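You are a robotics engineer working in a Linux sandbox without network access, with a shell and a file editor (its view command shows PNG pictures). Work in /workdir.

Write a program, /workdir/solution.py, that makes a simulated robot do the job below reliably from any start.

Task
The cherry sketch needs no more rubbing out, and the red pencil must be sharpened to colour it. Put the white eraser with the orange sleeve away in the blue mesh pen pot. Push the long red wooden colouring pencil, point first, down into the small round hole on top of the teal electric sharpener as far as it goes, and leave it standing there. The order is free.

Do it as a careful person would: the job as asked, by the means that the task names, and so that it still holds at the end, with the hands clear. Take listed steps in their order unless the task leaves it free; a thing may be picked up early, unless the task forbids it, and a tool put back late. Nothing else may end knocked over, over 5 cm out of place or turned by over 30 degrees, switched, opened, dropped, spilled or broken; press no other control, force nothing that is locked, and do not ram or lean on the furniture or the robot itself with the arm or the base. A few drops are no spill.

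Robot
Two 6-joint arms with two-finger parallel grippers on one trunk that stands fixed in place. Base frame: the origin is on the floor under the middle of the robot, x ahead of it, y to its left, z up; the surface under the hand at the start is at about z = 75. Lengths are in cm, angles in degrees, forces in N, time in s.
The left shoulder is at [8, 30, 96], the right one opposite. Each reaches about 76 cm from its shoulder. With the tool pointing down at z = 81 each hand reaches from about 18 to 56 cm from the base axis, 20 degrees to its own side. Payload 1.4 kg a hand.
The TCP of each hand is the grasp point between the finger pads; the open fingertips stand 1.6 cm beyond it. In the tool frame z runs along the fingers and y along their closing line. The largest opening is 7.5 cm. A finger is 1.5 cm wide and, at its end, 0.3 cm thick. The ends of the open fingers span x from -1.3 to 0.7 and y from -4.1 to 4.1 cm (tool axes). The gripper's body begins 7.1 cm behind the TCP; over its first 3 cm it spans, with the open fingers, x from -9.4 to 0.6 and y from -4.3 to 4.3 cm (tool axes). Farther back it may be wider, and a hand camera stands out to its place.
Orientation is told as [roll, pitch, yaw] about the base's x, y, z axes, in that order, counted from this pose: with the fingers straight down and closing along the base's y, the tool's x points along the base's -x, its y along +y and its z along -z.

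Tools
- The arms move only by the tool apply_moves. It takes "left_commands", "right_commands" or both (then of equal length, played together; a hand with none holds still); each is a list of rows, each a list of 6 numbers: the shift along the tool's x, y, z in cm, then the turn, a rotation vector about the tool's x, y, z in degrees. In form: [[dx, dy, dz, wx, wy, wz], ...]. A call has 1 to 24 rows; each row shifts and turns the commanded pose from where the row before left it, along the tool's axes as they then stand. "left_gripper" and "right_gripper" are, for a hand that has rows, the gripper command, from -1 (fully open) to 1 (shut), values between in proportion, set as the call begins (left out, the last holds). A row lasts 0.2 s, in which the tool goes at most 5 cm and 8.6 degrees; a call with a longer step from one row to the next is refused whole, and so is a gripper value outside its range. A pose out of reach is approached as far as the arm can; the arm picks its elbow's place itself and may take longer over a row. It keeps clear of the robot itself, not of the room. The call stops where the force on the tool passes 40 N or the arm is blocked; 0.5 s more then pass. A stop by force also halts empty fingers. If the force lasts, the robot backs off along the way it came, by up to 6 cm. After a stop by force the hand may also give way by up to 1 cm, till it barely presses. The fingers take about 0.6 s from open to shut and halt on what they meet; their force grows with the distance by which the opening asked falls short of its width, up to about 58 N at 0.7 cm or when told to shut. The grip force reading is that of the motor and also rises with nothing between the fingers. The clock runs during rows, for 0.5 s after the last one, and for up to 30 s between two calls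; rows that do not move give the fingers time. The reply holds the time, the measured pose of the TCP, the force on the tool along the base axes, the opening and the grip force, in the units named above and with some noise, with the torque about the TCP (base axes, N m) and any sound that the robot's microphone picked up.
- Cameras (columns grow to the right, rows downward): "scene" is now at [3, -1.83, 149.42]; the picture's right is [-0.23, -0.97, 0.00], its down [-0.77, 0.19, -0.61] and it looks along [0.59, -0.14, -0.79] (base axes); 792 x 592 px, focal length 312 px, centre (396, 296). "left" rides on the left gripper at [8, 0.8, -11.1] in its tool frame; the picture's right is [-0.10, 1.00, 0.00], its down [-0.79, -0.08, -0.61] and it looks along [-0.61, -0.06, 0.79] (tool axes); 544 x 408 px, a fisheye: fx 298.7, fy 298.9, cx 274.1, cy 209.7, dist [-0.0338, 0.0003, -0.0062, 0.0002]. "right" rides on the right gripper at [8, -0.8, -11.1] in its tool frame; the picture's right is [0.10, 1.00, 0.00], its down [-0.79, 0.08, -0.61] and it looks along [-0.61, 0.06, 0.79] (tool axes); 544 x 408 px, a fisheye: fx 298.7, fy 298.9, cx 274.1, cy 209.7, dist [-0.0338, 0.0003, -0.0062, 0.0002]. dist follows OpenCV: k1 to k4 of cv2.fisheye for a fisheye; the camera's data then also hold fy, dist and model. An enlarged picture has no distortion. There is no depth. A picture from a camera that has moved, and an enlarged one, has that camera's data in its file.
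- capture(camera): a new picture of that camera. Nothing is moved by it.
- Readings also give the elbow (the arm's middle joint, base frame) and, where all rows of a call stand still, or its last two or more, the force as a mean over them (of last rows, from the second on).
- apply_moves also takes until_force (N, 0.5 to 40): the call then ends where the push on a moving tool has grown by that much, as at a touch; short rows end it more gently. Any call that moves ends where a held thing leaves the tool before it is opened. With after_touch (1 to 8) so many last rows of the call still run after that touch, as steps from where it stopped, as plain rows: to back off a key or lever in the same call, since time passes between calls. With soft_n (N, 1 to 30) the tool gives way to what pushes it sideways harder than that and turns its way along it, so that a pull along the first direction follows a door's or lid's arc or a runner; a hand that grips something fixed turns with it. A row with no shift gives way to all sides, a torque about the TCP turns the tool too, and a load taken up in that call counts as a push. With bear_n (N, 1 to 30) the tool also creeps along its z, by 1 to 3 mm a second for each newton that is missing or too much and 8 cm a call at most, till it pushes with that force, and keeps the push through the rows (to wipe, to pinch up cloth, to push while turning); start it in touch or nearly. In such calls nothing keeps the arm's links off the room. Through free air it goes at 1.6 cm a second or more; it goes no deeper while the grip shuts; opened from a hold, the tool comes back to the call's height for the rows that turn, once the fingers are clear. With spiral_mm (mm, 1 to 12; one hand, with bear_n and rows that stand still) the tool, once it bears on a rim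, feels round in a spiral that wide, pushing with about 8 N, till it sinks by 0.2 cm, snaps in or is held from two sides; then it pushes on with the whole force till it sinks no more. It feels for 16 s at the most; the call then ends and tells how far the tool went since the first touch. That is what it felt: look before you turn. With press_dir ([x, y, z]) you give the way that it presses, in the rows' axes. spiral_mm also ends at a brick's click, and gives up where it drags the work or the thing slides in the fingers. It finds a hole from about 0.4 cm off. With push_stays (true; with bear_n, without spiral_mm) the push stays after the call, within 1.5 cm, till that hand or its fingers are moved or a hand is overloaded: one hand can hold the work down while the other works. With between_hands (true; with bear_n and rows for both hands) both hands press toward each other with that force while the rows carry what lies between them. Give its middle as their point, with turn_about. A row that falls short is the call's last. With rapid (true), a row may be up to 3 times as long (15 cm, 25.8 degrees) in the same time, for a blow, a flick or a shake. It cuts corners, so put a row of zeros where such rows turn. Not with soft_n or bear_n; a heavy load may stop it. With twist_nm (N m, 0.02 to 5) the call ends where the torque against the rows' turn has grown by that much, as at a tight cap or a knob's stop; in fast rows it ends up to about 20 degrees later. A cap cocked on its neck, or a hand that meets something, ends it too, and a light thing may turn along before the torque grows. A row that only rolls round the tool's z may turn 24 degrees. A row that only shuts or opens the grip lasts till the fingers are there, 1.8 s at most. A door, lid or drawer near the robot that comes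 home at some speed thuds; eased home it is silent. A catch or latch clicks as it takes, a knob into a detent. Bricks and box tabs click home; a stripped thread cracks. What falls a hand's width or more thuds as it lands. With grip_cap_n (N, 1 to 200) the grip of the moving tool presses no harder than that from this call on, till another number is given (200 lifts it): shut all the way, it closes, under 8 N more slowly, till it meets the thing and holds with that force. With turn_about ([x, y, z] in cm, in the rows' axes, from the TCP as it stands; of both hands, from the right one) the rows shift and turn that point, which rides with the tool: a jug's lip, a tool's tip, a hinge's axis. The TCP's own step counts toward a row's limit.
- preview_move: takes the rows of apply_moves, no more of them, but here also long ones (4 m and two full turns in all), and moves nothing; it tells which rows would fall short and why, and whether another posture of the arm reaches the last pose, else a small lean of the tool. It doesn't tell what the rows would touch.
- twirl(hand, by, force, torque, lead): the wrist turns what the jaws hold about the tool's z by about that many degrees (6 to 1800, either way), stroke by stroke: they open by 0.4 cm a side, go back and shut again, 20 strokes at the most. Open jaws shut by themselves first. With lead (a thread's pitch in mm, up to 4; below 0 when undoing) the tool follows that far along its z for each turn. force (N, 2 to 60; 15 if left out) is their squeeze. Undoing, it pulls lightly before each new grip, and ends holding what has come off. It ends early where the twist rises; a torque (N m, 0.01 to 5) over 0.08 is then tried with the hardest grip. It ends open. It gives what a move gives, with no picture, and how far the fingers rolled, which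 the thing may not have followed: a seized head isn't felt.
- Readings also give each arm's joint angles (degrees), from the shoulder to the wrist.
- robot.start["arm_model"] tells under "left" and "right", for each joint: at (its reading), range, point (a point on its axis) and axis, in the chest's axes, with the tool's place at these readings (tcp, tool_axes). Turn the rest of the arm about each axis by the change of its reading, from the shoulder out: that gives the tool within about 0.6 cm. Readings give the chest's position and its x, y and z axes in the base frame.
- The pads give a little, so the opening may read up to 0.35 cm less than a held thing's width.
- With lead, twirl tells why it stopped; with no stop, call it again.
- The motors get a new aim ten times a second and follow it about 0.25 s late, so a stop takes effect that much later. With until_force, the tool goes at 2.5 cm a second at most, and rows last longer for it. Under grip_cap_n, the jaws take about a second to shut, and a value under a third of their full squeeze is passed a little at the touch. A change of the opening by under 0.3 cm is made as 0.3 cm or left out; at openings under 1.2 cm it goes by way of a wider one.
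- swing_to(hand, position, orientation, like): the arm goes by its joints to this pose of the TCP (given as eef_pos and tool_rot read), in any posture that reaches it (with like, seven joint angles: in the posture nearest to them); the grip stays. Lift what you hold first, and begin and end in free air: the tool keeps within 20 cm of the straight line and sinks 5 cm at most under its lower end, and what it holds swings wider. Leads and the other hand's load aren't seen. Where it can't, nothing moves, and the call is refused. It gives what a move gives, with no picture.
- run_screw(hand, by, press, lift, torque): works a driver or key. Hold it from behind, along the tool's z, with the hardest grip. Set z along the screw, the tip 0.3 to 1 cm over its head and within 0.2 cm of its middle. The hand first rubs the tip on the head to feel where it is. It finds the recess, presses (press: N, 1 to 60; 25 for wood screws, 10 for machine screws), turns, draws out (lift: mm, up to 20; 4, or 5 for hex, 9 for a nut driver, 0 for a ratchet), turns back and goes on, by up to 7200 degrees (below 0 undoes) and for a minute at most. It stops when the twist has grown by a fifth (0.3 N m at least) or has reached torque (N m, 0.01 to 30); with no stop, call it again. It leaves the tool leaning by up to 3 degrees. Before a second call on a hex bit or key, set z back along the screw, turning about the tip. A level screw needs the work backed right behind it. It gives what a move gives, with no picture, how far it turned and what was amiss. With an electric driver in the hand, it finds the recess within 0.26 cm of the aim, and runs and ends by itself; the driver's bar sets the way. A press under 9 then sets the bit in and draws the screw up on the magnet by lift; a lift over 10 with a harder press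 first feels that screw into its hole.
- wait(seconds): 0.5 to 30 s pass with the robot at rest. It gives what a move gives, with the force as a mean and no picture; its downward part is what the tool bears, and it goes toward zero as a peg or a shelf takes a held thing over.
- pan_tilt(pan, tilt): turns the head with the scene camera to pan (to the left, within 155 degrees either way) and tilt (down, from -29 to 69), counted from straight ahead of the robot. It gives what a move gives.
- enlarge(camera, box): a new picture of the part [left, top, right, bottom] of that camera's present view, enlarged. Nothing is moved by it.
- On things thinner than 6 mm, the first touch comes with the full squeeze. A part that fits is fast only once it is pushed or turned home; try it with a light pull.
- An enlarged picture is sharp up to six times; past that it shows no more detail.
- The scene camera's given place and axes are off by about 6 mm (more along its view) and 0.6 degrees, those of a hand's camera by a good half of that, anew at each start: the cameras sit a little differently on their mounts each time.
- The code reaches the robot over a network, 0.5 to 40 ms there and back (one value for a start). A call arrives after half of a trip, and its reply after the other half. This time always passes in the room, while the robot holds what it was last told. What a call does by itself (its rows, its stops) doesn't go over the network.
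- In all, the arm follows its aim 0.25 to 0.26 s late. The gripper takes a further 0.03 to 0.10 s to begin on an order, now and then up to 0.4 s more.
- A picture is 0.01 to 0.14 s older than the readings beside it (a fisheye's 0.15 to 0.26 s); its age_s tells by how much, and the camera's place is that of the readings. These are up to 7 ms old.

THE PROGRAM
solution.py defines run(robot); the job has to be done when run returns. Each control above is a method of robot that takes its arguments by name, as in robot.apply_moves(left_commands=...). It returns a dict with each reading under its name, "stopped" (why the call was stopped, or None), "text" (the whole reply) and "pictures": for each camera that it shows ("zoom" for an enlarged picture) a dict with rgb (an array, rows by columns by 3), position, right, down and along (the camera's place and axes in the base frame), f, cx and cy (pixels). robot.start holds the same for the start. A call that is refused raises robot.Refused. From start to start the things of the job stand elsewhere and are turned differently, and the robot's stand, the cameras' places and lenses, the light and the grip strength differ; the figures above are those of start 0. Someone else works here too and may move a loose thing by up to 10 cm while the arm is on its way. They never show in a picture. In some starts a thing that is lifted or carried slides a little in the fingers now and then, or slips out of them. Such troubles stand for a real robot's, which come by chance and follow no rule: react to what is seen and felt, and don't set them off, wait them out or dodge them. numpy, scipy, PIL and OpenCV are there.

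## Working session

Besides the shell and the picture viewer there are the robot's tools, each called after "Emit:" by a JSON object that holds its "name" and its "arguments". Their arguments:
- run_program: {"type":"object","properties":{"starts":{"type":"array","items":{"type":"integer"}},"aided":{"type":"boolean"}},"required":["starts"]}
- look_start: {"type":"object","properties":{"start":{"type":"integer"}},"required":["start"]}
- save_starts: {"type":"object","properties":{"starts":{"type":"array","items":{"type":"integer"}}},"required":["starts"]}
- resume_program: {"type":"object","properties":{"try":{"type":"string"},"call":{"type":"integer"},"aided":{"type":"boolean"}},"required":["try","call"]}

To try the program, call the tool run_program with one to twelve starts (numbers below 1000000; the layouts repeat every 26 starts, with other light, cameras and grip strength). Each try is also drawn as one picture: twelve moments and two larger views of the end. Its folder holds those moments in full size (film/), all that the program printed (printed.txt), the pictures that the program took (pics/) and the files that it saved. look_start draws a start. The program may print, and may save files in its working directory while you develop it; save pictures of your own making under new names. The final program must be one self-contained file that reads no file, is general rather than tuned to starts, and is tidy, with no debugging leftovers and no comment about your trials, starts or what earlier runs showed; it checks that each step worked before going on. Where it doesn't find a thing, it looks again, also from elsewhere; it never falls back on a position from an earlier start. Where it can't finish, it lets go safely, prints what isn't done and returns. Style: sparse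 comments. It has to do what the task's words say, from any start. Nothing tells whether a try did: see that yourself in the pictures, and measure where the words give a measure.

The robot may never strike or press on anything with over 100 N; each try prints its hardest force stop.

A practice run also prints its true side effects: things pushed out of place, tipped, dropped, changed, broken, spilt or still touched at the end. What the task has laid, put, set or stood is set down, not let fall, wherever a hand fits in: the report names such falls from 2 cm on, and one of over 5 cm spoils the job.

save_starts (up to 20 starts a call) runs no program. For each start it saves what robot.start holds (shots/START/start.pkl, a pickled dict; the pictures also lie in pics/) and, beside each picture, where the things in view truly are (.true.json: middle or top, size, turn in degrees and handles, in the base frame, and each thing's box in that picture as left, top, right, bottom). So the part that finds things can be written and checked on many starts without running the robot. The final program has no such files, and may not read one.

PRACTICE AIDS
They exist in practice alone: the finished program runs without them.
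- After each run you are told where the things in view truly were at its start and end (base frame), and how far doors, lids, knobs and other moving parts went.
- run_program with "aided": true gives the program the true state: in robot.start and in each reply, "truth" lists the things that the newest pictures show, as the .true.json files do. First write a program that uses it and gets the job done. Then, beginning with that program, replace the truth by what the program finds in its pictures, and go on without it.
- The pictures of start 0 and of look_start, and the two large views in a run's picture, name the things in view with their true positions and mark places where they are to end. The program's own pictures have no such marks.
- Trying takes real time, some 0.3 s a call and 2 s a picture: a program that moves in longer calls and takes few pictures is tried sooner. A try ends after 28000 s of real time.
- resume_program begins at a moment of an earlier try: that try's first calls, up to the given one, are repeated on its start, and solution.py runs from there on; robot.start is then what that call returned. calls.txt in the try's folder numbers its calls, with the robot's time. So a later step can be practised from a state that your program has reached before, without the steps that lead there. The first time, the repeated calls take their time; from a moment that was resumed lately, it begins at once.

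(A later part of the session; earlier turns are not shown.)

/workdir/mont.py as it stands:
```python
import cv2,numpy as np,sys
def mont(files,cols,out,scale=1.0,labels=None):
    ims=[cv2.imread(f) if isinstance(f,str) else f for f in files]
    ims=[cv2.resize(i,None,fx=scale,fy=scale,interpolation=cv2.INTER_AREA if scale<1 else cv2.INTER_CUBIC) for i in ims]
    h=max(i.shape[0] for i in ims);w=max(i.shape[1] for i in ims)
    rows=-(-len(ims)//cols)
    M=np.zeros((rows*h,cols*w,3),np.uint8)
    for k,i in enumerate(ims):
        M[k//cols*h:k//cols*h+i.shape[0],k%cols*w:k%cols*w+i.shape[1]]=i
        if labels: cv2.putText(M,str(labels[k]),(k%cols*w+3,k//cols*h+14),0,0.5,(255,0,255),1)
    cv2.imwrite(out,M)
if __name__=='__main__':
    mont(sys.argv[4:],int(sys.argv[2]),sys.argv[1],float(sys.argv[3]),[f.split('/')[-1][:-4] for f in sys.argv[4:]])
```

View /workdir/runs/003_start6/film.png

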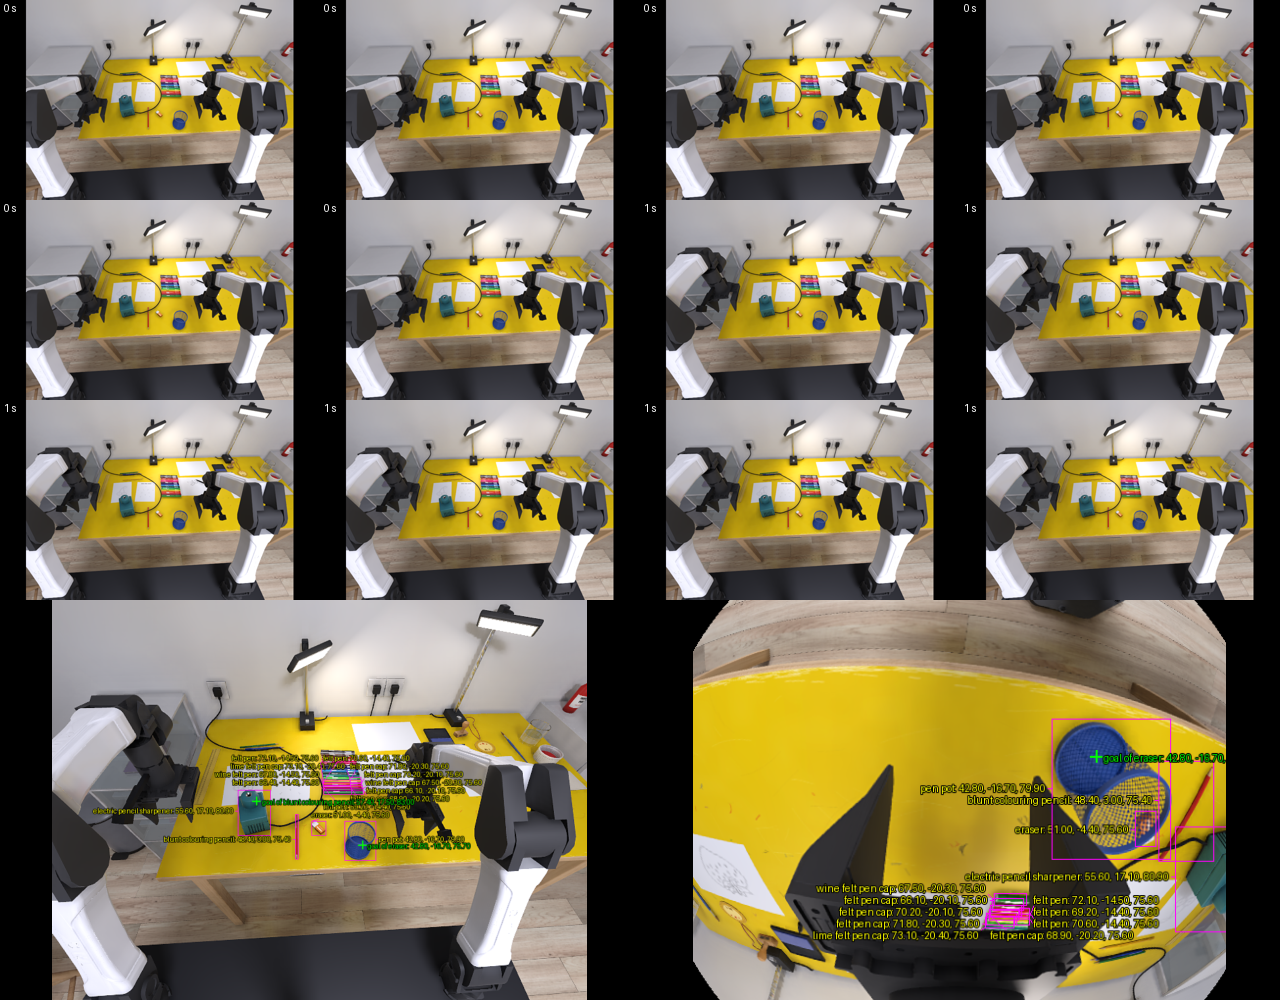

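```bash
cd /workdir; cat > core0.py <<'E'
import numpy as np, cv2
from scipy.spatial.transform import Rotation as Rot
SIDE={'left':1,'right':-1}
DOWN=np.diag([-1.,1,-1])
LO=np.radians([-145,-88,2,-88,-88,-118]);HI=np.radians([145,118,175,88,88,118])
UP=np.array([0,0,1.])
def unit(v): v=np.asarray(v,float); return v/np.linalg.norm(v)
def rx(a): c,s=np.cos(a),np.sin(a); return np.array([[1,0,0],[0,c,-s],[0,s,c]])
def ry(a): c,s=np.cos(a),np.sin(a); return np.array([[c,0,s],[0,1,0],[-s,0,c]])
def rz(a): c,s=np.cos(a),np.sin(a); return np.array([[c,-s,0],[s,c,0],[0,0,1]])
FL=np.hypot(6,24.5);FA=np.arctan2(6,24.5)
def fk(hand,q,chain=False):
    R=rz(q[0]);p=np.array([6,30*SIDE[hand],96.])+R@[2,0,0];pts=[p]
    R=R@ry(q[1]);p=p+R@[0,0,26.4];pts.append(p)
    R=R@ry(q[2]);p=p+R@[-6,0,24.5];pts.append(p)
    R=R@ry(q[3]);p=p+R@[0,0,7.4];pts.append(p)
    R=R@rx(q[4])@rz(q[5]);p=p+R@[4.4,0,16.63]
    return (p,R,pts) if chain else (p,R)
def ik(hand,p,R):
    w=p-R@[4.4,0,16.63]-[6,30*SIDE[hand],96.]
    q0=np.arctan2(w[1],w[0]);M=rz(-q0)@R
    q4=-np.arcsin(np.clip(M[1,2],-1,1));ph=np.arctan2(M[0,2],M[2,2])%(2*np.pi)
    if ph>1.6*np.pi: ph-=2*np.pi
    q5=np.arctan2(M[1,0],M[1,1])
    r=np.hypot(w[0],w[1])-2-7.4*np.sin(ph);z=w[2]-7.4*np.cos(ph)
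    c=(r*r+z*z-26.4**2-FL**2)/(2*26.4*FL)
    if abs(c)>1: return None
    e=np.arccos(c);q1=np.arctan2(r,z)-np.arctan2(FL*np.sin(e),26.4+FL*c)
    q=np.array([q0,q1,e+FA,ph-q1-e-FA,q4,q5])
    return q if np.all(q>=LO) and np.all(q<=HI) else None
def rot_of(rpy): return Rot.from_euler('xyz',rpy,degrees=True).as_matrix()@DOWN
def frame(z,x):
    z=unit(z);x=unit(np.asarray(x,float)-z*(z@x));return np.column_stack([x,np.cross(z,x),z])
def ang(A,B): return np.degrees(Rot.from_matrix(A.T@B).magnitude())
def project(pic,P):
    d=(np.asarray(P,float)-pic['position'])@np.array([pic['right'],pic['down'],pic['along']]).T
    if pic.get('model')=='fisheye':
        r=np.hypot(d[...,0],d[...,1]);t=np.arctan2(r,d[...,2]);k=pic['dist']
        s=t*(1+k[0]*t**2+k[1]*t**4+k[2]*t**6+k[3]*t**8)/np.maximum(r,1e-9)
    else: s=1/d[...,2]
    return np.stack([pic['cx']+pic['f']*d[...,0]*s,pic['cy']+pic.get('fy',pic['f'])*d[...,1]*s],-1)
class Bot:
    def __init__(s,robot):
        s.r=robot;s.now=dict(robot.start);s.cmd={h:s.pose(h) for h in SIDE};s.scene=robot.start['pictures']['scene']
    def pose(s,h): return np.array(s.now[h+'_eef_pos']),rot_of(s.now[h+'_tool_rot'])
    def rows(s,h,poses):
        p,R=s.cmd[h];out=[]
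        for p2,R2 in poses:
            out.append([*(R.T@(p2-p)),*np.degrees(Rot.from_matrix(R.T@R2).as_rotvec())]);p,R=p2,R2
        s.cmd[h]=(p,R);return np.round(out,4).tolist()
    def play(s,h,poses,grip=None,**kw):
        for i in range(0,len(poses),24):
            a={h+'_commands':s.rows(h,poses[i:i+24])}
            if grip is not None:a[h+'_gripper']=grip
            r=s.r.apply_moves(**a,**kw);s.now.update(r)
            if r['stopped']: print('STOP',r['stopped']);break
        return r
    def line(s,h,p2,R2=None,step=3,**kw):
        p,R=s.cmd[h];R2=R if R2 is None else R2;p2=np.asarray(p2,float)
        n=int(max(np.linalg.norm(p2-p)/step,ang(R,R2)/7,0))+1
        w=Rot.from_matrix(R.T@R2).as_rotvec()
        return s.play(h,[(p+(p2-p)*t,R@Rot.from_rotvec(w*t).as_matrix()) for t in np.arange(1,n+1)/n],**kw)
    def joint(s,h,p2,R2,**kw):
        q0=ik(h,*s.cmd[h]);q1=ik(h,np.asarray(p2,float),R2);assert q1 is not None and q0 is not None
        for n in range(1,100):
            P=[fk(h,q0+(q1-q0)*t) for t in np.arange(n+1)/n]
            if all(np.linalg.norm(a[0]-b[0])<4.5 and ang(a[1],b[1])<8 for a,b in zip(P,P[1:])):break
        return s.play(h,P[1:],**kw)
    def err(s,h,tag=''):
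        p,R=s.pose(h);pc,Rc=s.cmd[h]
        print(tag,h,'t',s.now['clock'],'cmd',np.round(pc,2),'err',np.round(p-pc,2),np.round(np.degrees(Rot.from_matrix(R@Rc.T).as_rotvec()),1),'F',s.now[h+'_force'],'w',s.now[h+'_gripper_width'],s.now[h+'_grip_force'])
    def zoom(s,cam,pic,P,half):
        u,v=project(pic,P);H,W=pic['rgb'].shape[:2]
        return s.r.enlarge(camera=cam,box=[int(max(0,u-half)),int(max(0,v-half*.75)),int(min(W,u+half)),int(min(H,v+half*.75))])['pictures']['zoom']
E
python3 - <<'E'
from core0 import *
import pickle
d=pickle.load(open('shots/0/start.pkl','rb'))
for h in SIDE:
    q=ik(h,np.array(d[h+'_eef_pos']),rot_of(d[h+'_tool_rot']));print(np.degrees(q).round(1),d[h+'_joint angles'],fk(h,q)[0])
c=np.array([3,0,149.5])
for P in ([42,5,105],[45,5,100],[50,5,105]):
  P=np.array(P,float);v=unit(P-c)
  for name in ('y','x'):
   for a in range(0,360,30):
    e1=unit(np.cross(v,UP));e2=np.cross(v,e1);z=e1*np.cos(np.radians(a))+e2*np.sin(np.radians(a))
    for sg in (1,-1):
      R=frame(z,sg*v) if name=='x' else frame(z,sg*np.cross(v,z))
      q=ik('left',P,R)
      if q is not None: print(P,name,a,sg,z.round(2),np.degrees(q).round())
E
```

```text
[-0.3 26.8 93.2 59.9 -0.3  0.4] [0.3, 26.8, 0.0, 93.2, 59.9, 90.3, -0.4] [39.75 29.94 88.48]
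[-0.2 26.8 93.4 60.6  0.4 -0.2] [-0.2, 26.8, 0.0, 93.4, 60.6, 90.4, -0.2] [ 39.35 -30.26  88.45]
[ 42.   5. 105.] y 0 1 [ 0.13 -0.99  0.  ] [-12.  16. 120. -46.  70. -49.]
[ 42.   5. 105.] x 0 1 [ 0.13 -0.99  0.  ] [-16.   4. 133. -48.  67.  41.]
[ 42.   5. 105.] x 30 -1 [-0.26 -0.91 -0.33] [-12.  44.  61.  85.  70. -42.]
[ 45.   5. 100.] y 0 1 [ 0.12 -0.99  0.  ] [-11.  28. 116. -54.  72. -49.]
[ 45.   5. 100.] x 0 1 [ 0.12 -0.99  0.  ] [-14.  18. 131. -59.  69.  41.]
[ 50.   5. 105.] y 0 1 [ 0.11 -0.99  0.  ] [-10.  31.  97. -38.  74. -43.]
[ 50.   5. 105.] x 0 1 [ 0.11 -0.99  0.  ] [-13.  20. 115. -44.  71.  47.]
```

```bash
cd /workdir; cat > e1.py <<'E'
def run(robot):
    b=Bot(robot)
    h='left'
    b.line(h,[36,30,99]);b.err(h)
    P=np.array([45,-5,103.]);c=b.scene['position'];v=unit(P+[0,8,0]-c);z=unit(np.cross(v,UP))
    for R in (frame(z,np.cross(v,z)),frame(z,v)):
        b.joint(h,P,R,grip=-1);b.err(h)
        b.line(h,P);b.err(h)
        b.zoom('scene',b.scene,P-R[:,2]*9,90)
        b.line(h,P,grip=0.5);b.err(h)
        b.zoom('scene',b.scene,P-R[:,2]*4,50)
        robot.capture(camera=h)
    for g in (0.7,0.8,0.9,1,0,-0.5):
        b.line(h,P,grip=g);b.err(h,g)
    for d in ([.2,0,0],[.2,0,0],[.2,0,0],[-.2,0,0],[-.2,0,0],[-.2,0,0],[0,0,.2],[0,0,.2],[0,0,.2],[0,0,-.2],[0,0,-.2],[0,0,-.2],[0,.2,0],[0,.2,0],[0,.2,0],[0,-.2,0],[0,-.2,0],[0,-.2,0]):
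        b.line(h,b.cmd[h][0]+d);b.err(h)
E
cat core0.py e1.py > solution.py
```

```text
(no output)
```

Emit:
{"name": "run_program", "arguments": {"starts": [6]}}

```text
start 6: the program ran to its end; ended at 31 s after 37 calls; force stops 0; side effects: none; picture: runs/004_start6/film.png
truly, at the start (base frame, cm): eraser middle [51.0, -4.4, 75.6], turned 38.0 degrees; pen pot middle [42.8, -16.7, 79.9], turned 101.0 degrees; blunt colouring pencil middle [48.4, 3.0, 75.4], turned -90.0 degrees; sharpener's mouth top [57.4, 17.5, 83.0], turned 102.0 degrees; electric pencil sharpener middle [55.6, 17.1, 80.9], turned 102.0 degrees; felt pen cap middle [66.1, -20.1, 75.6], turned -3.0 degrees; wine felt pen cap middle [67.5, -20.3, 75.6], turned 87.0 degrees; felt pen cap middle [68.9, -20.2, 75.6], turned -3.0 degrees; felt pen middle [66.4, -14.4, 75.6], turned -3.0 degrees; felt pen cap middle [70.2, -20.1, 75.6], turned -3.0 degrees; wine felt pen middle [67.8, -14.5, 75.6], turned 87.0 degrees; felt pen cap middle [71.8, -20.3, 75.6], turned -3.0 degrees; felt pen middle [69.2, -14.4, 75.6], turned -3.0 degrees; lime felt pen cap middle [73.1, -20.4, 75.6], turned -4.0 degrees; pencil sketch of cherries middle [73.5, 23.5, 75.0], its own corners [[62.5, 30.1, 75.0], [63.5, 15.4, 75.0], [84.5, 16.9, 75.0], [83.5, 31.6, 75.0]], 100% lying open; felt pen middle [70.6, -14.4, 75.6], turned -3.0 degrees
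truly, at the end (base frame, cm): eraser middle [51.0, -4.4, 75.6], turned 38.0 degrees; pen pot middle [42.8, -16.7, 79.9], turned 101.0 degrees; blunt colouring pencil middle [48.4, 3.0, 75.4], turned -90.0 degrees; sharpener's mouth top [57.4, 17.5, 83.0], turned 102.0 degrees; felt pen cap middle [66.1, -20.1, 75.6], turned -3.0 degrees; wine felt pen cap middle [67.5, -20.3, 75.6], turned 87.0 degrees; electric pencil sharpener middle [55.6, 17.1, 80.9], turned 102.0 degrees; felt pen cap middle [68.9, -20.2, 75.6], turned -3.0 degrees; felt pen middle [66.4, -14.4, 75.6], turned -3.0 degrees; felt pen cap middle [70.2, -20.1, 75.6], turned -3.0 degrees; wine felt pen middle [67.8, -14.5, 75.6], turned 87.0 degrees; felt pen cap middle [71.8, -20.3, 75.6], turned -3.0 degrees; felt pen middle [69.2, -14.4, 75.6], turned -3.0 degrees; lime felt pen cap middle [73.1, -20.4, 75.6], turned -4.0 degrees; felt pen middle [70.6, -14.4, 75.6], turned -3.0 degrees; felt pen middle [72.1, -14.5, 75.6], turned -3.0 degrees
 err [ 0.19  0.05 -0.33] [0.2 0.2 0.1] F [3.3, -1.4, -0.4] w 1.09 0.1
0.8 left t 13.5 cmd [ 45.  -5. 103.] err [ 0.19  0.06 -0.32] [0.2 0.2 0.1] F [2.9, -1.6, -2.1] w 0.76 0.1
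0.9 left t 14.7 cmd [ 45.  -5. 103.] err [ 0.17  0.07 -0.33] [0.2 0.2 0.2] F [2.6, -0.5, -1.0] w 0.41 0.1
1 left t 15.6 cmd [ 45.  -5. 103.] err [ 0.17  0.06 -0.21] [-0.1 -0.1  0.1] F [2.1, -0.5, -0.8] w 0.0 46.6
0 left t 16.9 cmd [ 45.  -5. 103.] err [ 0.16  0.05 -0.21] [-0.   0.   0.1] F [3.2, -0.7, -1.1] w 3.79 0.0
-0.5 left t 17.8 cmd [ 45.  -5. 103.] err [ 0.15  0.05 -0.21] [-0.   0.   0.1] F [3.1, -0.5, -0.9] w 5.6 0.1
 left t 18.5 cmd [ 45.2  -5.  103. ] err [-0.02  0.09 -0.22] [-0.   0.   0.2] F [0.2, 0.0, -1.5] w 5.6 0.0
 left t 19.2 cmd [ 45.4  -5.  103. ] err [-0.11  0.08 -0.13] [-0.   0.   0.2] F [-2.3, 1.4, -1.0] w 5.6 0.1
 left t 19.9 cmd [ 45.6  -5.  103. ] err [-0.16  0.12  0.06] [-0.2 -0.3  0.3] F [-3.5, 1.8, 0.6] w 5.6 0.1
 left t 20.6 cmd [ 45.4  -5.  103. ] err [-0.    0.05  0.08] [-0.1 -0.2  0.2] F [-2.0, 2.0, -1.4] w 5.6 0.0
 left t 21.3 cmd [ 45.2  -5.  103. ] err [0.16 0.   0.07] [-0.1 -0.2  0.1] F [1.2, -1.6, -0.4] w 5.6 0.1
 left t 22.0 cmd [ 45.  -5. 103.] err [ 0.23  0.01 -0.11] [-0.   0.   0.2] F [2.4, -1.5, -1.1] w 5.6 0.1
 left t 22.7 cmd [ 45.   -5.  103.2] err [ 0.22  0.01 -0.3 ] [-0.   0.   0.2] F [2.6, -0.4, -1.3] w 5.6 0.0
 left t 23.4 cmd [ 45.   -5.  103.4] err [ 0.19  0.02 -0.46] [0.1 0.1 0.2] F [1.6, -2.4, -1.9] w 5.6 0.0
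 left t 24.1 cmd [ 45.   -5.  103.6] err [ 0.13  0.03 -0.64] [0.2 0.3 0.1] F [3.4, -1.0, -2.6] w 5.6 0.0
 left t 24.8 cmd [ 45.   -5.  103.4] err [ 0.16  0.06 -0.46] [0.2 0.3 0.1] F [1.1, -0.3, -0.8] w 5.6 0.1
 left t 25.6 cmd [ 45.   -5.  103.2] err [ 0.14  0.03 -0.26] [0.1 0.2 0.1] F [2.3, -0.8, -0.1] w 5.6 0.0
 left t 26.3 cmd [ 45.  -5. 103.] err [ 0.14  0.01 -0.01] [0.1 0.1 0.1] F [2.0, -1.2, 0.7] w 5.6 0.1
 left t 27.0 cmd [ 45.   -4.8 103. ] err [ 0.12 -0.13 -0.18] [0.2 0.3 0.1] F [2.3, -1.8, 0.5] w 5.6 0.2
 left t 27.7 cmd [ 45.   -4.6 103. ] err [ 0.18 -0.18 -0.2 ] [0.2 0.3 0.2] F [3.3, -1.6, -0.1] w 5.6 0.0
 left t 28.4 cmd [ 45.   -4.4 103. ] err [ 0.1  -0.21 -0.49] [0.3 0.6 0.2] F [3.8, -2.8, -0.5] w 5.6 0.1
 left t 29.1 cmd [ 45.   -4.6 103. ] err [ 0.08 -0.09 -0.5 ] [0.3 0.6 0.2] F [0.6, -0.4, -1.2] w 5.6 0.1
 left t 29.9 cmd [ 45.   -4.8 103. ] err [ 0.02  0.03 -0.48] [0.3 0.6 0.1] F [-0.8, 0.5, -0.3] w 5.6 0.1
 left t 30.6 cmd [ 45.  -5. 103.] err [ 0.    0.17 -0.48] [0.3 0.6 0. ] F [-2.2, 0.3, -0.5] w 5.6 0.0
```

```bash
cd /workdir; head -12 runs/004_start6/printed.txt; ls runs/004_start6/pics; cat > ov.py <<'E'
from core0 import *
import json,glob
from mont import mont
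fs=sorted(glob.glob('runs/004_start6/pics/*zoom.png'))
P=np.array([45,-5,103.]);c=np.array([3.33,-0.46,149.59]);v=unit(P+[0,8,0]-c);z=unit(np.cross(v,UP))
Rs=(frame(z,np.cross(v,z)),frame(z,v))
out=[]
for k,f in enumerate(fs):
    pic={a:(np.array(b) if isinstance(b,list) else b) for a,b in json.load(open(f[:-4]+'.json')).items()}
    im=cv2.imread(f);im=(255*(im/255.)**0.6).astype(np.uint8);R=Rs[k//2]
    for a in range(-10,11,2):
        for b in range(-18,3,2):
            u=project(pic,P+R@([a,0,b] if k<2 else [0,a,b]))
            cv2.circle(im,tuple(int(x) for x in u),3 if a==b==0 else 1,(0,0,255) if a==0 or b==0 else (0,255,0),-1)
    out.append(im)
mont(out,2,'v/a.png')
E
python3 ov.py
```

```text
 left t 1.4 cmd [36. 30. 99.] err [-0.23  0.11 -0.56] [-0.   0.7  0.1] F [5.7, -0.5, 0.0] w 7.5 0.1
 left t 4.7 cmd [ 45.  -5. 103.] err [0.03 0.17 0.53] [-0.2 -0.6  0.5] F [-0.1, 0.4, 2.6] w 7.5 0.0
 left t 5.4 cmd [ 45.  -5. 103.] err [0.   0.13 0.55] [-0.2 -0.7  0.5] F [1.0, 0.6, 0.9] w 7.5 0.1
 left t 6.5 cmd [ 45.  -5. 103.] err [-0.06  0.13  0.37] [-0.1 -0.5  0.3] F [-4.1, 2.1, 1.1] w 1.85 0.1
 left t 9.5 cmd [ 45.  -5. 103.] err [ 0.19  0.04 -0.49] [0.2 1.  0.2] F [7.1, -3.2, -2.6] w 7.48 0.1
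 left t 10.2 cmd [ 45.  -5. 103.] err [ 0.19  0.04 -0.51] [0.2 1.  0.2] F [4.6, -1.7, -1.0] w 7.48 0.1
 left t 11.3 cmd [ 45.  -5. 103.] err [ 0.2   0.07 -0.32] [0.1 0.3 0.2] F [2.5, -2.3, -1.5] w 1.89 0.1
0.7 left t 12.2 cmd [ 45.  -5. 103.] err [ 0.19  0.05 -0.33] [0.2 0.2 0.1] F [3.3, -1.4, -0.4] w 1.09 0.1
0.8 left t 13.5 cmd [ 45.  -5. 103.] err [ 0.19  0.06 -0.32] [0.2 0.2 0.1] F [2.9, -1.6, -2.1] w 0.76 0.1
0.9 left t 14.7 cmd [ 45.  -5. 103.] err [ 0.17  0.07 -0.33] [0.2 0.2 0.2] F [2.6, -0.5, -1.0] w 0.41 0.1
1 left t 15.6 cmd [ 45.  -5. 103.] err [ 0.17  0.06 -0.21] [-0.1 -0.1  0.1] F [2.1, -0.5, -0.8] w 0.0 46.6
0 left t 16.9 cmd [ 45.  -5. 103.] err [ 0.16  0.05 -0.21] [-0.   0.   0.1] F [3.2, -0.7, -1.1] w 3.79 0.0
000_left.json
000_left.png
000_right.json
000_right.png
000_scene.json
000_scene.png
005_zoom.json
005_zoom.png
007_zoom.json
007_zoom.png
008_left.json
008_left.png
011_zoom.json
011_zoom.png
014_zoom.json
014_zoom.png
015_left.json
015_left.png
```

View /workdir/v/a.png

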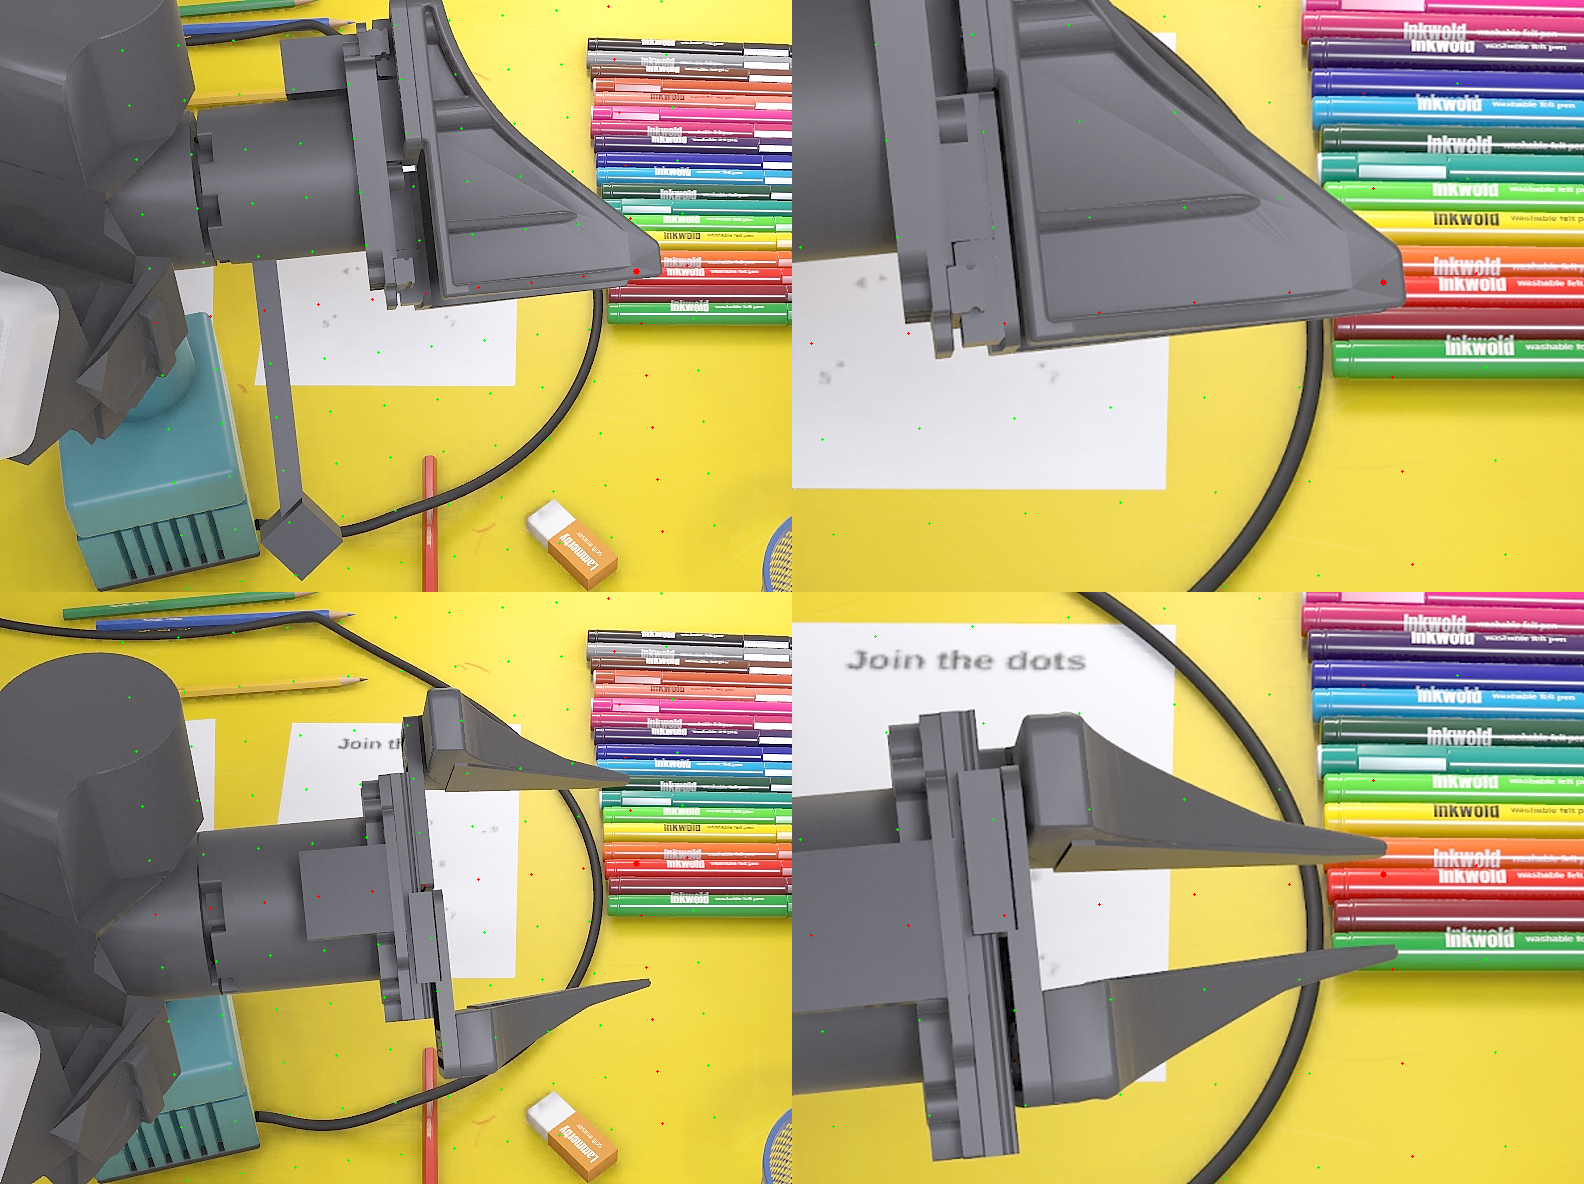

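```bash
cd /workdir; cat > tips.py <<'E'
from core0 import *
import pickle
def ray(pic,uv):
    uv=np.asarray(uv,float);x=(uv[...,0]-pic['cx'])/pic['f'];y=(uv[...,1]-pic['cy'])/pic.get('fy',pic['f'])
    if pic.get('model')=='fisheye':
        td=np.hypot(x,y);t=td.copy();k=pic['dist']
        for _ in range(8): t=td/(1+k[0]*t**2+k[1]*t**4+k[2]*t**6+k[3]*t**8)
        s=np.sin(t)/np.maximum(td,1e-9);d=np.stack([x*s,y*s,np.cos(t)],-1)
    else: d=np.stack([x,y,np.ones_like(x)],-1)
    d=d@np.array([pic['right'],pic['down'],pic['along']]);return d/np.linalg.norm(d,axis=-1,keepdims=True)
if __name__=='__main__':
  from mont import mont
  out=[]
  for s in range(0,12):
    d=pickle.load(open(f'shots/{s}/start.pkl','rb'))
    for h in SIDE:
        pic=d['pictures'][h];p=np.array(d[h+'_eef_pos']);R=rot_of(d[h+'_tool_rot'])
        g=pic['rgb'].max(2);m=(g<85).astype(np.uint8);m[:130]=0;m[:,:150]=0;m[:,400:]=0
        n,l,st,_=cv2.connectedComponentsWithStats(cv2.morphologyEx(m,cv2.MORPH_OPEN,np.ones((3,3))));m=l==1+np.argmax(st[1:,4])
        res=[]
        for sg,sl in ((-1,slice(150,272)),(1,slice(272,400))):
            ys,xs=np.nonzero(m[:,sl]);k=ys<ys.min()+3;uv=[xs[k].mean()+sl.start,ys.min()-.5]
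            r=R.T@ray(pic,uv);c=R.T@(pic['position']-p);res.append(c+r*(sg*3.92-c[1])/r[1])
        print(s,h,(R.T@(pic['position']-p)).round(2),(R.T@pic['along']).round(3),pic['f'],res[0].round(2),res[1].round(2))
E
python3 tips.py; python3 mont.py v/a.png 2 1.5 runs/004_start6/pics/0{08,15}_left.png
```

```text
0 left [  8.03   0.73 -11.08] [-0.609 -0.059  0.791] 298.7 [ 1.46 -3.92  0.11] [-0.6   3.92  3.7 ]
0 right [  8.11  -0.82 -11.08] [-0.609  0.06   0.791] 298.7 [ 1.38 -3.92  0.93] [2.05 3.92 0.95]
1 left [  8.09   0.76 -11.06] [-0.609 -0.058  0.791] 298.7 [ 0.62 -3.92  1.09] [0.04 3.92 2.05]
1 right [  8.14  -0.8  -11.09] [-0.609  0.061  0.791] 298.7 [ 1.05 -3.92  0.96] [-0.11  3.92  2.96]
2 left [  7.98   0.76 -11.06] [-0.609 -0.06   0.791] 298.7 [ 0.71 -3.92  1.26] [0.11 3.92 2.29]
2 right [  8.04  -0.87 -11.08] [-0.609  0.059  0.791] 298.7 [ 1.23 -3.92  1.09] [0.86 3.92 1.7 ]
3 left [  8.15   0.81 -11.03] [-0.608 -0.059  0.792] 298.7 [ 0.94 -3.92  2.03] [1.21 3.92 1.51]
3 right [  8.08  -0.69 -11.07] [-0.609  0.059  0.791] 298.7 [ 0.82 -3.92  2.03] [1.   3.92 1.59]
4 left [  7.99   0.78 -11.06] [-0.61 -0.06  0.79] 298.7 [ 2.99 -3.92 -2.26] [0.27 3.92 1.18]
4 right [  8.    -0.89 -11.11] [-0.61   0.059  0.79 ] 298.7 [ 1.05 -3.92  0.32] [0.67 3.92 0.93]
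5 left [  7.98   0.81 -11.06] [-0.611 -0.059  0.79 ] 298.7 [ 0.44 -3.92  2.04] [1.26 3.92 0.68]
5 right [  7.97  -0.84 -11.07] [-0.611  0.061  0.789] 298.7 [-0.17 -3.92  2.68] [ 2.14  3.92 -0.91]
6 left [  8.09   0.8  -11.05] [-0.611 -0.058  0.79 ] 298.7 [ 0.93 -3.92  1.41] [0.8  3.92 1.63]
6 right [  7.99  -0.71 -11.07] [-0.609  0.061  0.79 ] 298.7 [-0.24 -3.92  2.74] [0.64 3.92 1.46]
7 left [  7.98   0.78 -11.05] [-0.609 -0.06   0.791] 298.7 [-1.02 -3.92  7.46] [0.06 3.92 2.06]
7 right [  8.06  -0.89 -11.08] [-0.609  0.059  0.791] 298.7 [ 1.33 -3.92  0.58] [-0.28  3.92  3.5 ]
8 left [  8.     0.81 -11.05] [-0.61  -0.062  0.79 ] 298.7 [ 1.53 -3.92  0.33] [0.32 3.92 2.46]
8 right [  8.    -0.85 -11.07] [-0.608  0.057  0.792] 298.7 [ 0.7  -3.92  1.41] [0.78 3.92 1.32]
9 left [  7.97   0.73 -10.97] [-0.609 -0.059  0.791] 298.7 [ 0.55 -3.92  1.04] [-1.32  3.92  4.1 ]
9 right [  8.08  -0.85 -11.08] [-0.609  0.061  0.791] 298.7 [ 1.12 -3.92  0.86] [0.39 3.92 2.09]
10 left [  8.01   0.82 -11.06] [-0.609 -0.061  0.791] 298.7 [ 0.55 -3.92  1.97] [0.16 3.92 2.68]
10 right [  7.99  -0.87 -11.11] [-0.61   0.06   0.791] 298.7 [ 1.42 -3.92  0.61] [0.66 3.92 2.1 ]
11 left [  8.1    0.86 -11.03] [-0.61  -0.062  0.79 ] 298.7 [ 1.01 -3.92  0.64] [0.05 3.92 2.27]
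11 right [  7.97  -0.71 -11.09] [-0.609  0.057  0.791] 298.7 [ 1.17 -3.92  0.11] [0.09 3.92 1.89]
```

View /workdir/v/a.png

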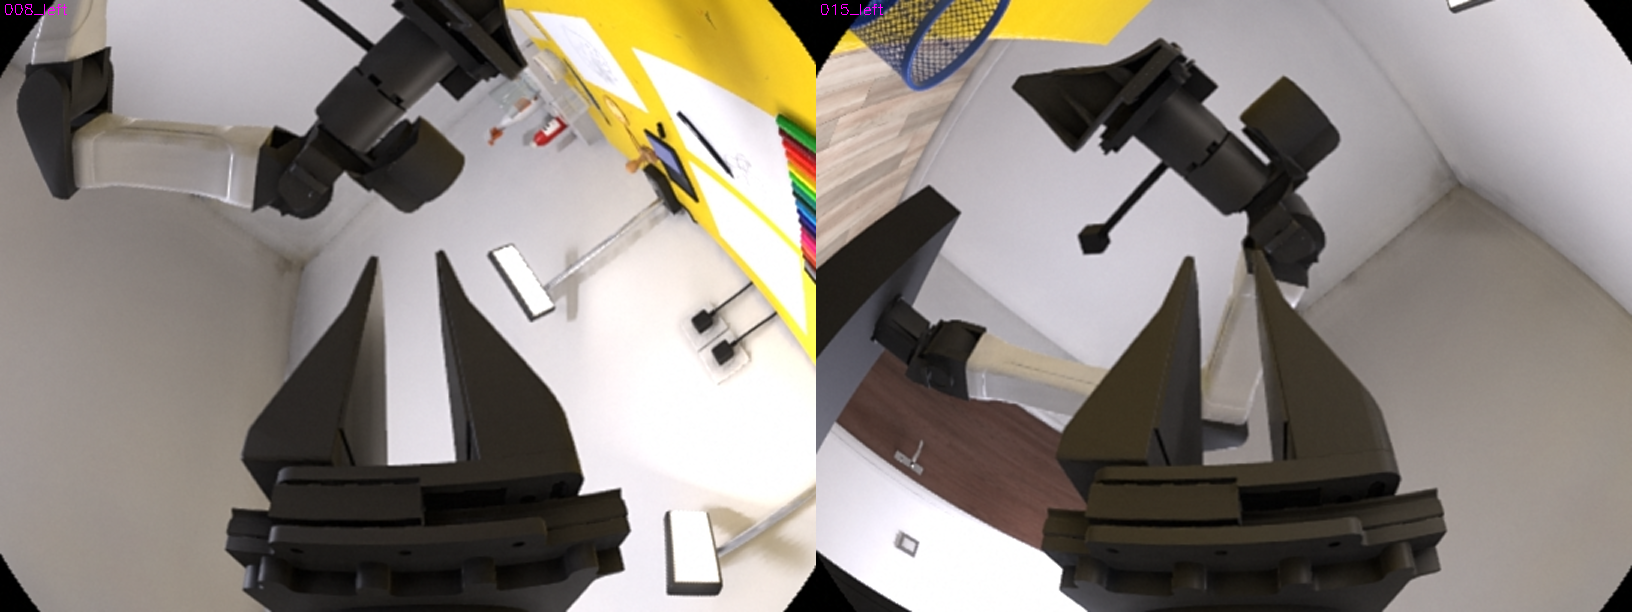

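```bash
cd /workdir; cat > reach.py <<'E'
from core0 import *
import json
def truth(s):
    T={}
    for c in ('left','right','scene'):
        for t in json.load(open(f'shots/{s}/pics/000_{c}.true.json'))['things']: T[t['name']]=t
    return T
def lean(x0,l):
    l=np.radians(l);return frame(-UP*np.cos(l)-x0*np.sin(l),x0*np.cos(l)-UP*np.sin(l))
if __name__=='__main__':
  for cx,cy in ((48.4,-2),(48.4,3),(48.4,8),(53.4,-2),(53.4,3),(53.4,8)):
    for h in SIDE:
        o=[]
        for L in (3,4,6,8.5,11):
            ok=[]
            for l in range(-40,60,2):
                R=lean(np.array([-1.,0,0]),l);p=np.array([cx-8.55+L,cy,75])-R@[0,0,1.6]
                if ik(h,p,R) is not None and ik(h,p+[0,0,4],R) is not None: ok.append(l)
            o.append((L,ok[0] if ok else None))
        print(cx,cy,h,o)
  for s in range(26):
    T=truth(s);m=np.array(T["sharpener's mouth"]['top']);o=[]
    for a in (20,30,45):
        ok=[]
        for az in range(-90,91,10):
            R=lean(-rz(np.radians(az))[:,0],90-a)
            if all(ik('left',m+[0,0,10+d],R) is not None for d in (-2,0,6)): ok.append(az)
        o.append((a,ok[0],ok[-1]) if ok else None)
    e=T['eraser'];u=rz(np.radians(e['yaw']))[:,0];eo={}
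    for h in SIDE:
      for k,x0 in enumerate((u,-u,np.cross(UP,u),-np.cross(UP,u))):
        ok=[]
        for l in range(-40,51,5):
            R=lean(x0,l);p=np.array(e['centre'])-[0,0,.6]-R@[0,0,1.6]
            if ik(h,p,R) is not None and ik(h,p+[0,0,3],R) is not None: ok.append(l)
        if ok: eo[h[0]+('W' if k<2 else 'L')+str(k%2)]=(ok[0],ok[-1])
    c=np.array(T['pen pot']['centre']);x0=-unit((c-[6,-30,0])*[1,1,0])
    ok=[l for l in range(-40,70,2) if all(ik('right',c*[1,1,0]+[0,0,z]+x0*1.5,lean(x0,l)) is not None for z in (82,89))]
    print(s,o,eo,'pot',ok[0])
E
python3 reach.py
```

```text
48.4 -2 left [(3, -2), (4, 2), (6, 6), (8.5, 12), (11, 16)]
48.4 -2 right [(3, -8), (4, -6), (6, 0), (8.5, 6), (11, 10)]
48.4 3 left [(3, -8), (4, -6), (6, -2), (8.5, 4), (11, 10)]
48.4 3 right [(3, 0), (4, 4), (6, 8), (8.5, 14), (11, 18)]
48.4 8 left [(3, -14), (4, -12), (6, -8), (8.5, -2), (11, 4)]
48.4 8 right [(3, 12), (4, 14), (6, 18), (8.5, 22), (11, 28)]
53.4 -2 left [(3, 10), (4, 12), (6, 16), (8.5, 22), (11, 28)]
53.4 -2 right [(3, 4), (4, 6), (6, 10), (8.5, 16), (11, 22)]
53.4 3 left [(3, 2), (4, 6), (6, 10), (8.5, 14), (11, 20)]
53.4 3 right [(3, 12), (4, 14), (6, 18), (8.5, 24), (11, 30)]
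53.4 8 left [(3, -4), (4, 0), (6, 4), (8.5, 10), (11, 14)]
53.4 8 right [(3, 22), (4, 24), (6, 28), (8.5, 34), (11, 38)]
0 [(20, -80, 50), (30, -80, 50), (45, -80, 50)] {'lW0': (10, 50), 'lL1': (10, 50), 'rW0': (-10, 50), 'rL0': (-25, 50), 'rL1': (-40, 10)} pot -18
1 [(20, -70, 60), (30, -60, 60), (45, -50, 40)] {'rW1': (10, 50), 'rL0': (-15, 15), 'rL1': (5, 35)} pot 12
2 [(20, -90, 50), (30, -90, 50), (45, -80, 50)] {'lL1': (35, 50), 'rW0': (10, 50), 'rL0': (-40, 15), 'rL1': (5, 50)} pot -8
3 [(20, -90, 40), (30, -90, 40), (45, -90, 40)] {'rW0': (15, 50), 'rL0': (20, 50), 'rL1': (-40, 0)} pot 0
4 [(20, -70, 60), (30, -70, 60), (45, -70, 60)] {'lW1': (20, 50), 'rW0': (-40, 15), 'rW1': (5, 50), 'rL1': (10, 50)} pot 2
5 [(20, -90, 50), (30, -90, 60), (45, -90, 60)] {'rW0': (40, 50), 'rW1': (-40, -20), 'rL0': (30, 50)} pot -2
6 [(20, -80, 50), (30, -80, 50), (45, -70, 40)] {'lL0': (20, 50), 'rW1': (10, 50), 'rL0': (0, 50), 'rL1': (-40, 20)} pot -14
7 [(20, -80, 60), (30, -90, 60), (45, -90, 70)] {'lW1': (50, 50), 'lL0': (50, 50), 'rW1': (20, 50)} pot -8
8 [(20, -90, 50), (30, -90, 60), (45, -80, 50)] {'lW0': (45, 50), 'rW0': (-15, 50), 'rL0': (-20, 50), 'rL1': (-40, -25)} pot 24
9 [(20, -70, 60), (30, -70, 60), (45, -60, 50)] {'lL0': (50, 50), 'rW1': (35, 50), 'rL0': (40, 50)} pot 0
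10 [(20, -90, 50), (30, -90, 50), (45, -90, 50)] {'rW0': (20, 50), 'rL0': (-40, -20), 'rL1': (35, 50)} pot -16
11 [(20, -80, 40), (30, -80, 40), (45, -60, 20)] {'lW0': (35, 50), 'rL0': (20, 50)} pot 18
12 [(20, -80, 60), (30, -70, 50), (45, -60, 40)] {'lL1': (45, 50), 'rW0': (-20, 50), 'rW1': (-40, 20), 'rL1': (-5, 50)} pot -4
13 [(20, -80, 60), (30, -80, 70), (45, -90, 70)] {'rW0': (50, 50)} pot 24
14 [(20, -80, 60), (30, -80, 60), (45, -80, 60)] {'lW1': (30, 50), 'rW1': (15, 50), 'rL1': (15, 50)} pot -10
15 [(20, -70, 60), (30, -70, 60), (45, -60, 50)] {'lL1': (15, 50), 'rW0': (15, 50), 'rL0': (-40, -5), 'rL1': (25, 50)} pot -8
16 [(20, -70, 70), (30, -70, 70), (45, -70, 70)] {'lL1': (30, 50), 'rW0': (25, 50)} pot 26
17 [(20, -80, 50), (30, -80, 50), (45, -70, 50)] {'rL0': (35, 50)} pot 4
18 [(20, -90, 50), (30, -90, 50), (45, -90, 50)] {'lW1': (30, 50), 'rW0': (-40, 35), 'rW1': (-15, 50), 'rL1': (5, 50)} pot -2
19 [(20, -80, 50), (30, -80, 50), (45, -80, 50)] {'lW0': (30, 50), 'lL1': (35, 50), 'rW0': (-5, 50), 'rL0': (-15, 50), 'rL1': (-40, 0)} pot 0
20 [(20, -80, 50), (30, -80, 50), (45, -70, 40)] {'rW0': (45, 50), 'rW1': (-40, -25), 'rL0': (30, 50)} pot -4
21 [(20, -80, 60), (30, -80, 50), (45, -80, 50)] {'lW1': (15, 50), 'rW0': (-40, -5), 'rW1': (25, 50), 'rL1': (20, 50)} pot -18
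22 [(20, -80, 70), (30, -80, 70), (45, -80, 70)] {'lW0': (30, 50), 'rW0': (-5, 50), 'rW1': (-40, 20), 'rL0': (5, 50)} pot 6
23 [(20, -90, 50), (30, -90, 50), (45, -80, 40)] {'lL0': (45, 50), 'rW0': (-40, 10), 'rW1': (10, 50), 'rL0': (10, 50)} pot 20
24 [(20, -80, 60), (30, -80, 60), (45, -80, 50)] {'lL1': (30, 50), 'rW0': (5, 50), 'rL0': (-40, 10), 'rL1': (0, 50)} pot 6
25 [(20, -80, 50), (30, -80, 40), (45, -70, 30)] {'lL1': (35, 50), 'rW0': (10, 50), 'rL0': (0, 5), 'rL1': (10, 15)} pot -4
```

```bash
cd /workdir; cat > e2.py <<'E'
def lean(x0,l):
    l=np.radians(l);return frame(-UP*np.cos(l)-x0*np.sin(l),x0*np.cos(l)-UP*np.sin(l))
def run(robot):
    b=Bot(robot);h='right'
    def T(n):
        return [t for t in b.now['truth'] if t['name']==n][0]
    e=T('eraser');pot=np.array(T('pen pot')['centre'])
    pan=robot.start['head pan, tilt'][0]
    depth={-13.5:0.3,-4.8:4.0,-10.8:2.5,-2.5:5.5}[pan]
    u=rz(np.radians(e['yaw']))[:,0]
    R=lean(u,22);g=np.array(e['centre'])*[1,1,0]+[0,0,75]-R@[0,0,1.6]
    b.line(h,[39,-30,97])
    b.joint(h,g+[0,0,16],lean(u,40),grip=-0.2);b.joint(h,g+[0,0,5],R);b.err(h)
    robot.capture(camera=h)
    for dz in (2,1,.5,0,-.5,-1):
        b.line(h,g+[0,0,dz]);b.err(h,dz)
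    robot.capture(camera=h)
    b.line(h,g+[0,0,-.5],grip=1);b.err(h,'shut')
    b.line(h,g+[0,0,-.5]);b.err(h,'shut')
    b.line(h,g+[0,0,4]);b.err(h,'up');robot.capture(camera=h)
    b.joint(h,g+[0,0,15],lean(u,35));print(T('eraser'))
    x0=-unit((pot-[6,-30,0])*[1,1,0]);R=lean(x0,20)
    p=pot*[1,1,0]+[0,0,84.8]-R@[0,0,1.6]
    b.joint(h,p+[0,0,4],R);b.err(h);robot.capture(camera=h);b.zoom('scene',b.scene,p,50)
    for d in np.linspace(0,depth,4):
        b.line(h,p-[0,0,d]);b.err(h,d);print(T('eraser'),T('pen pot')['centre'])
    robot.capture(camera=h);b.zoom('scene',b.scene,p-[0,0,4],50)
    r=b.line(h,p-[0,0,depth],grip=0.3);print(r['text'][-300:])
    b.line(h,p+[0,0,5]);print(T('eraser'));robot.capture(camera=h);b.zoom('scene',b.scene,p-[0,0,4],50)
E
cat core0.py e2.py > solution.py
```

```text
(no output)
```

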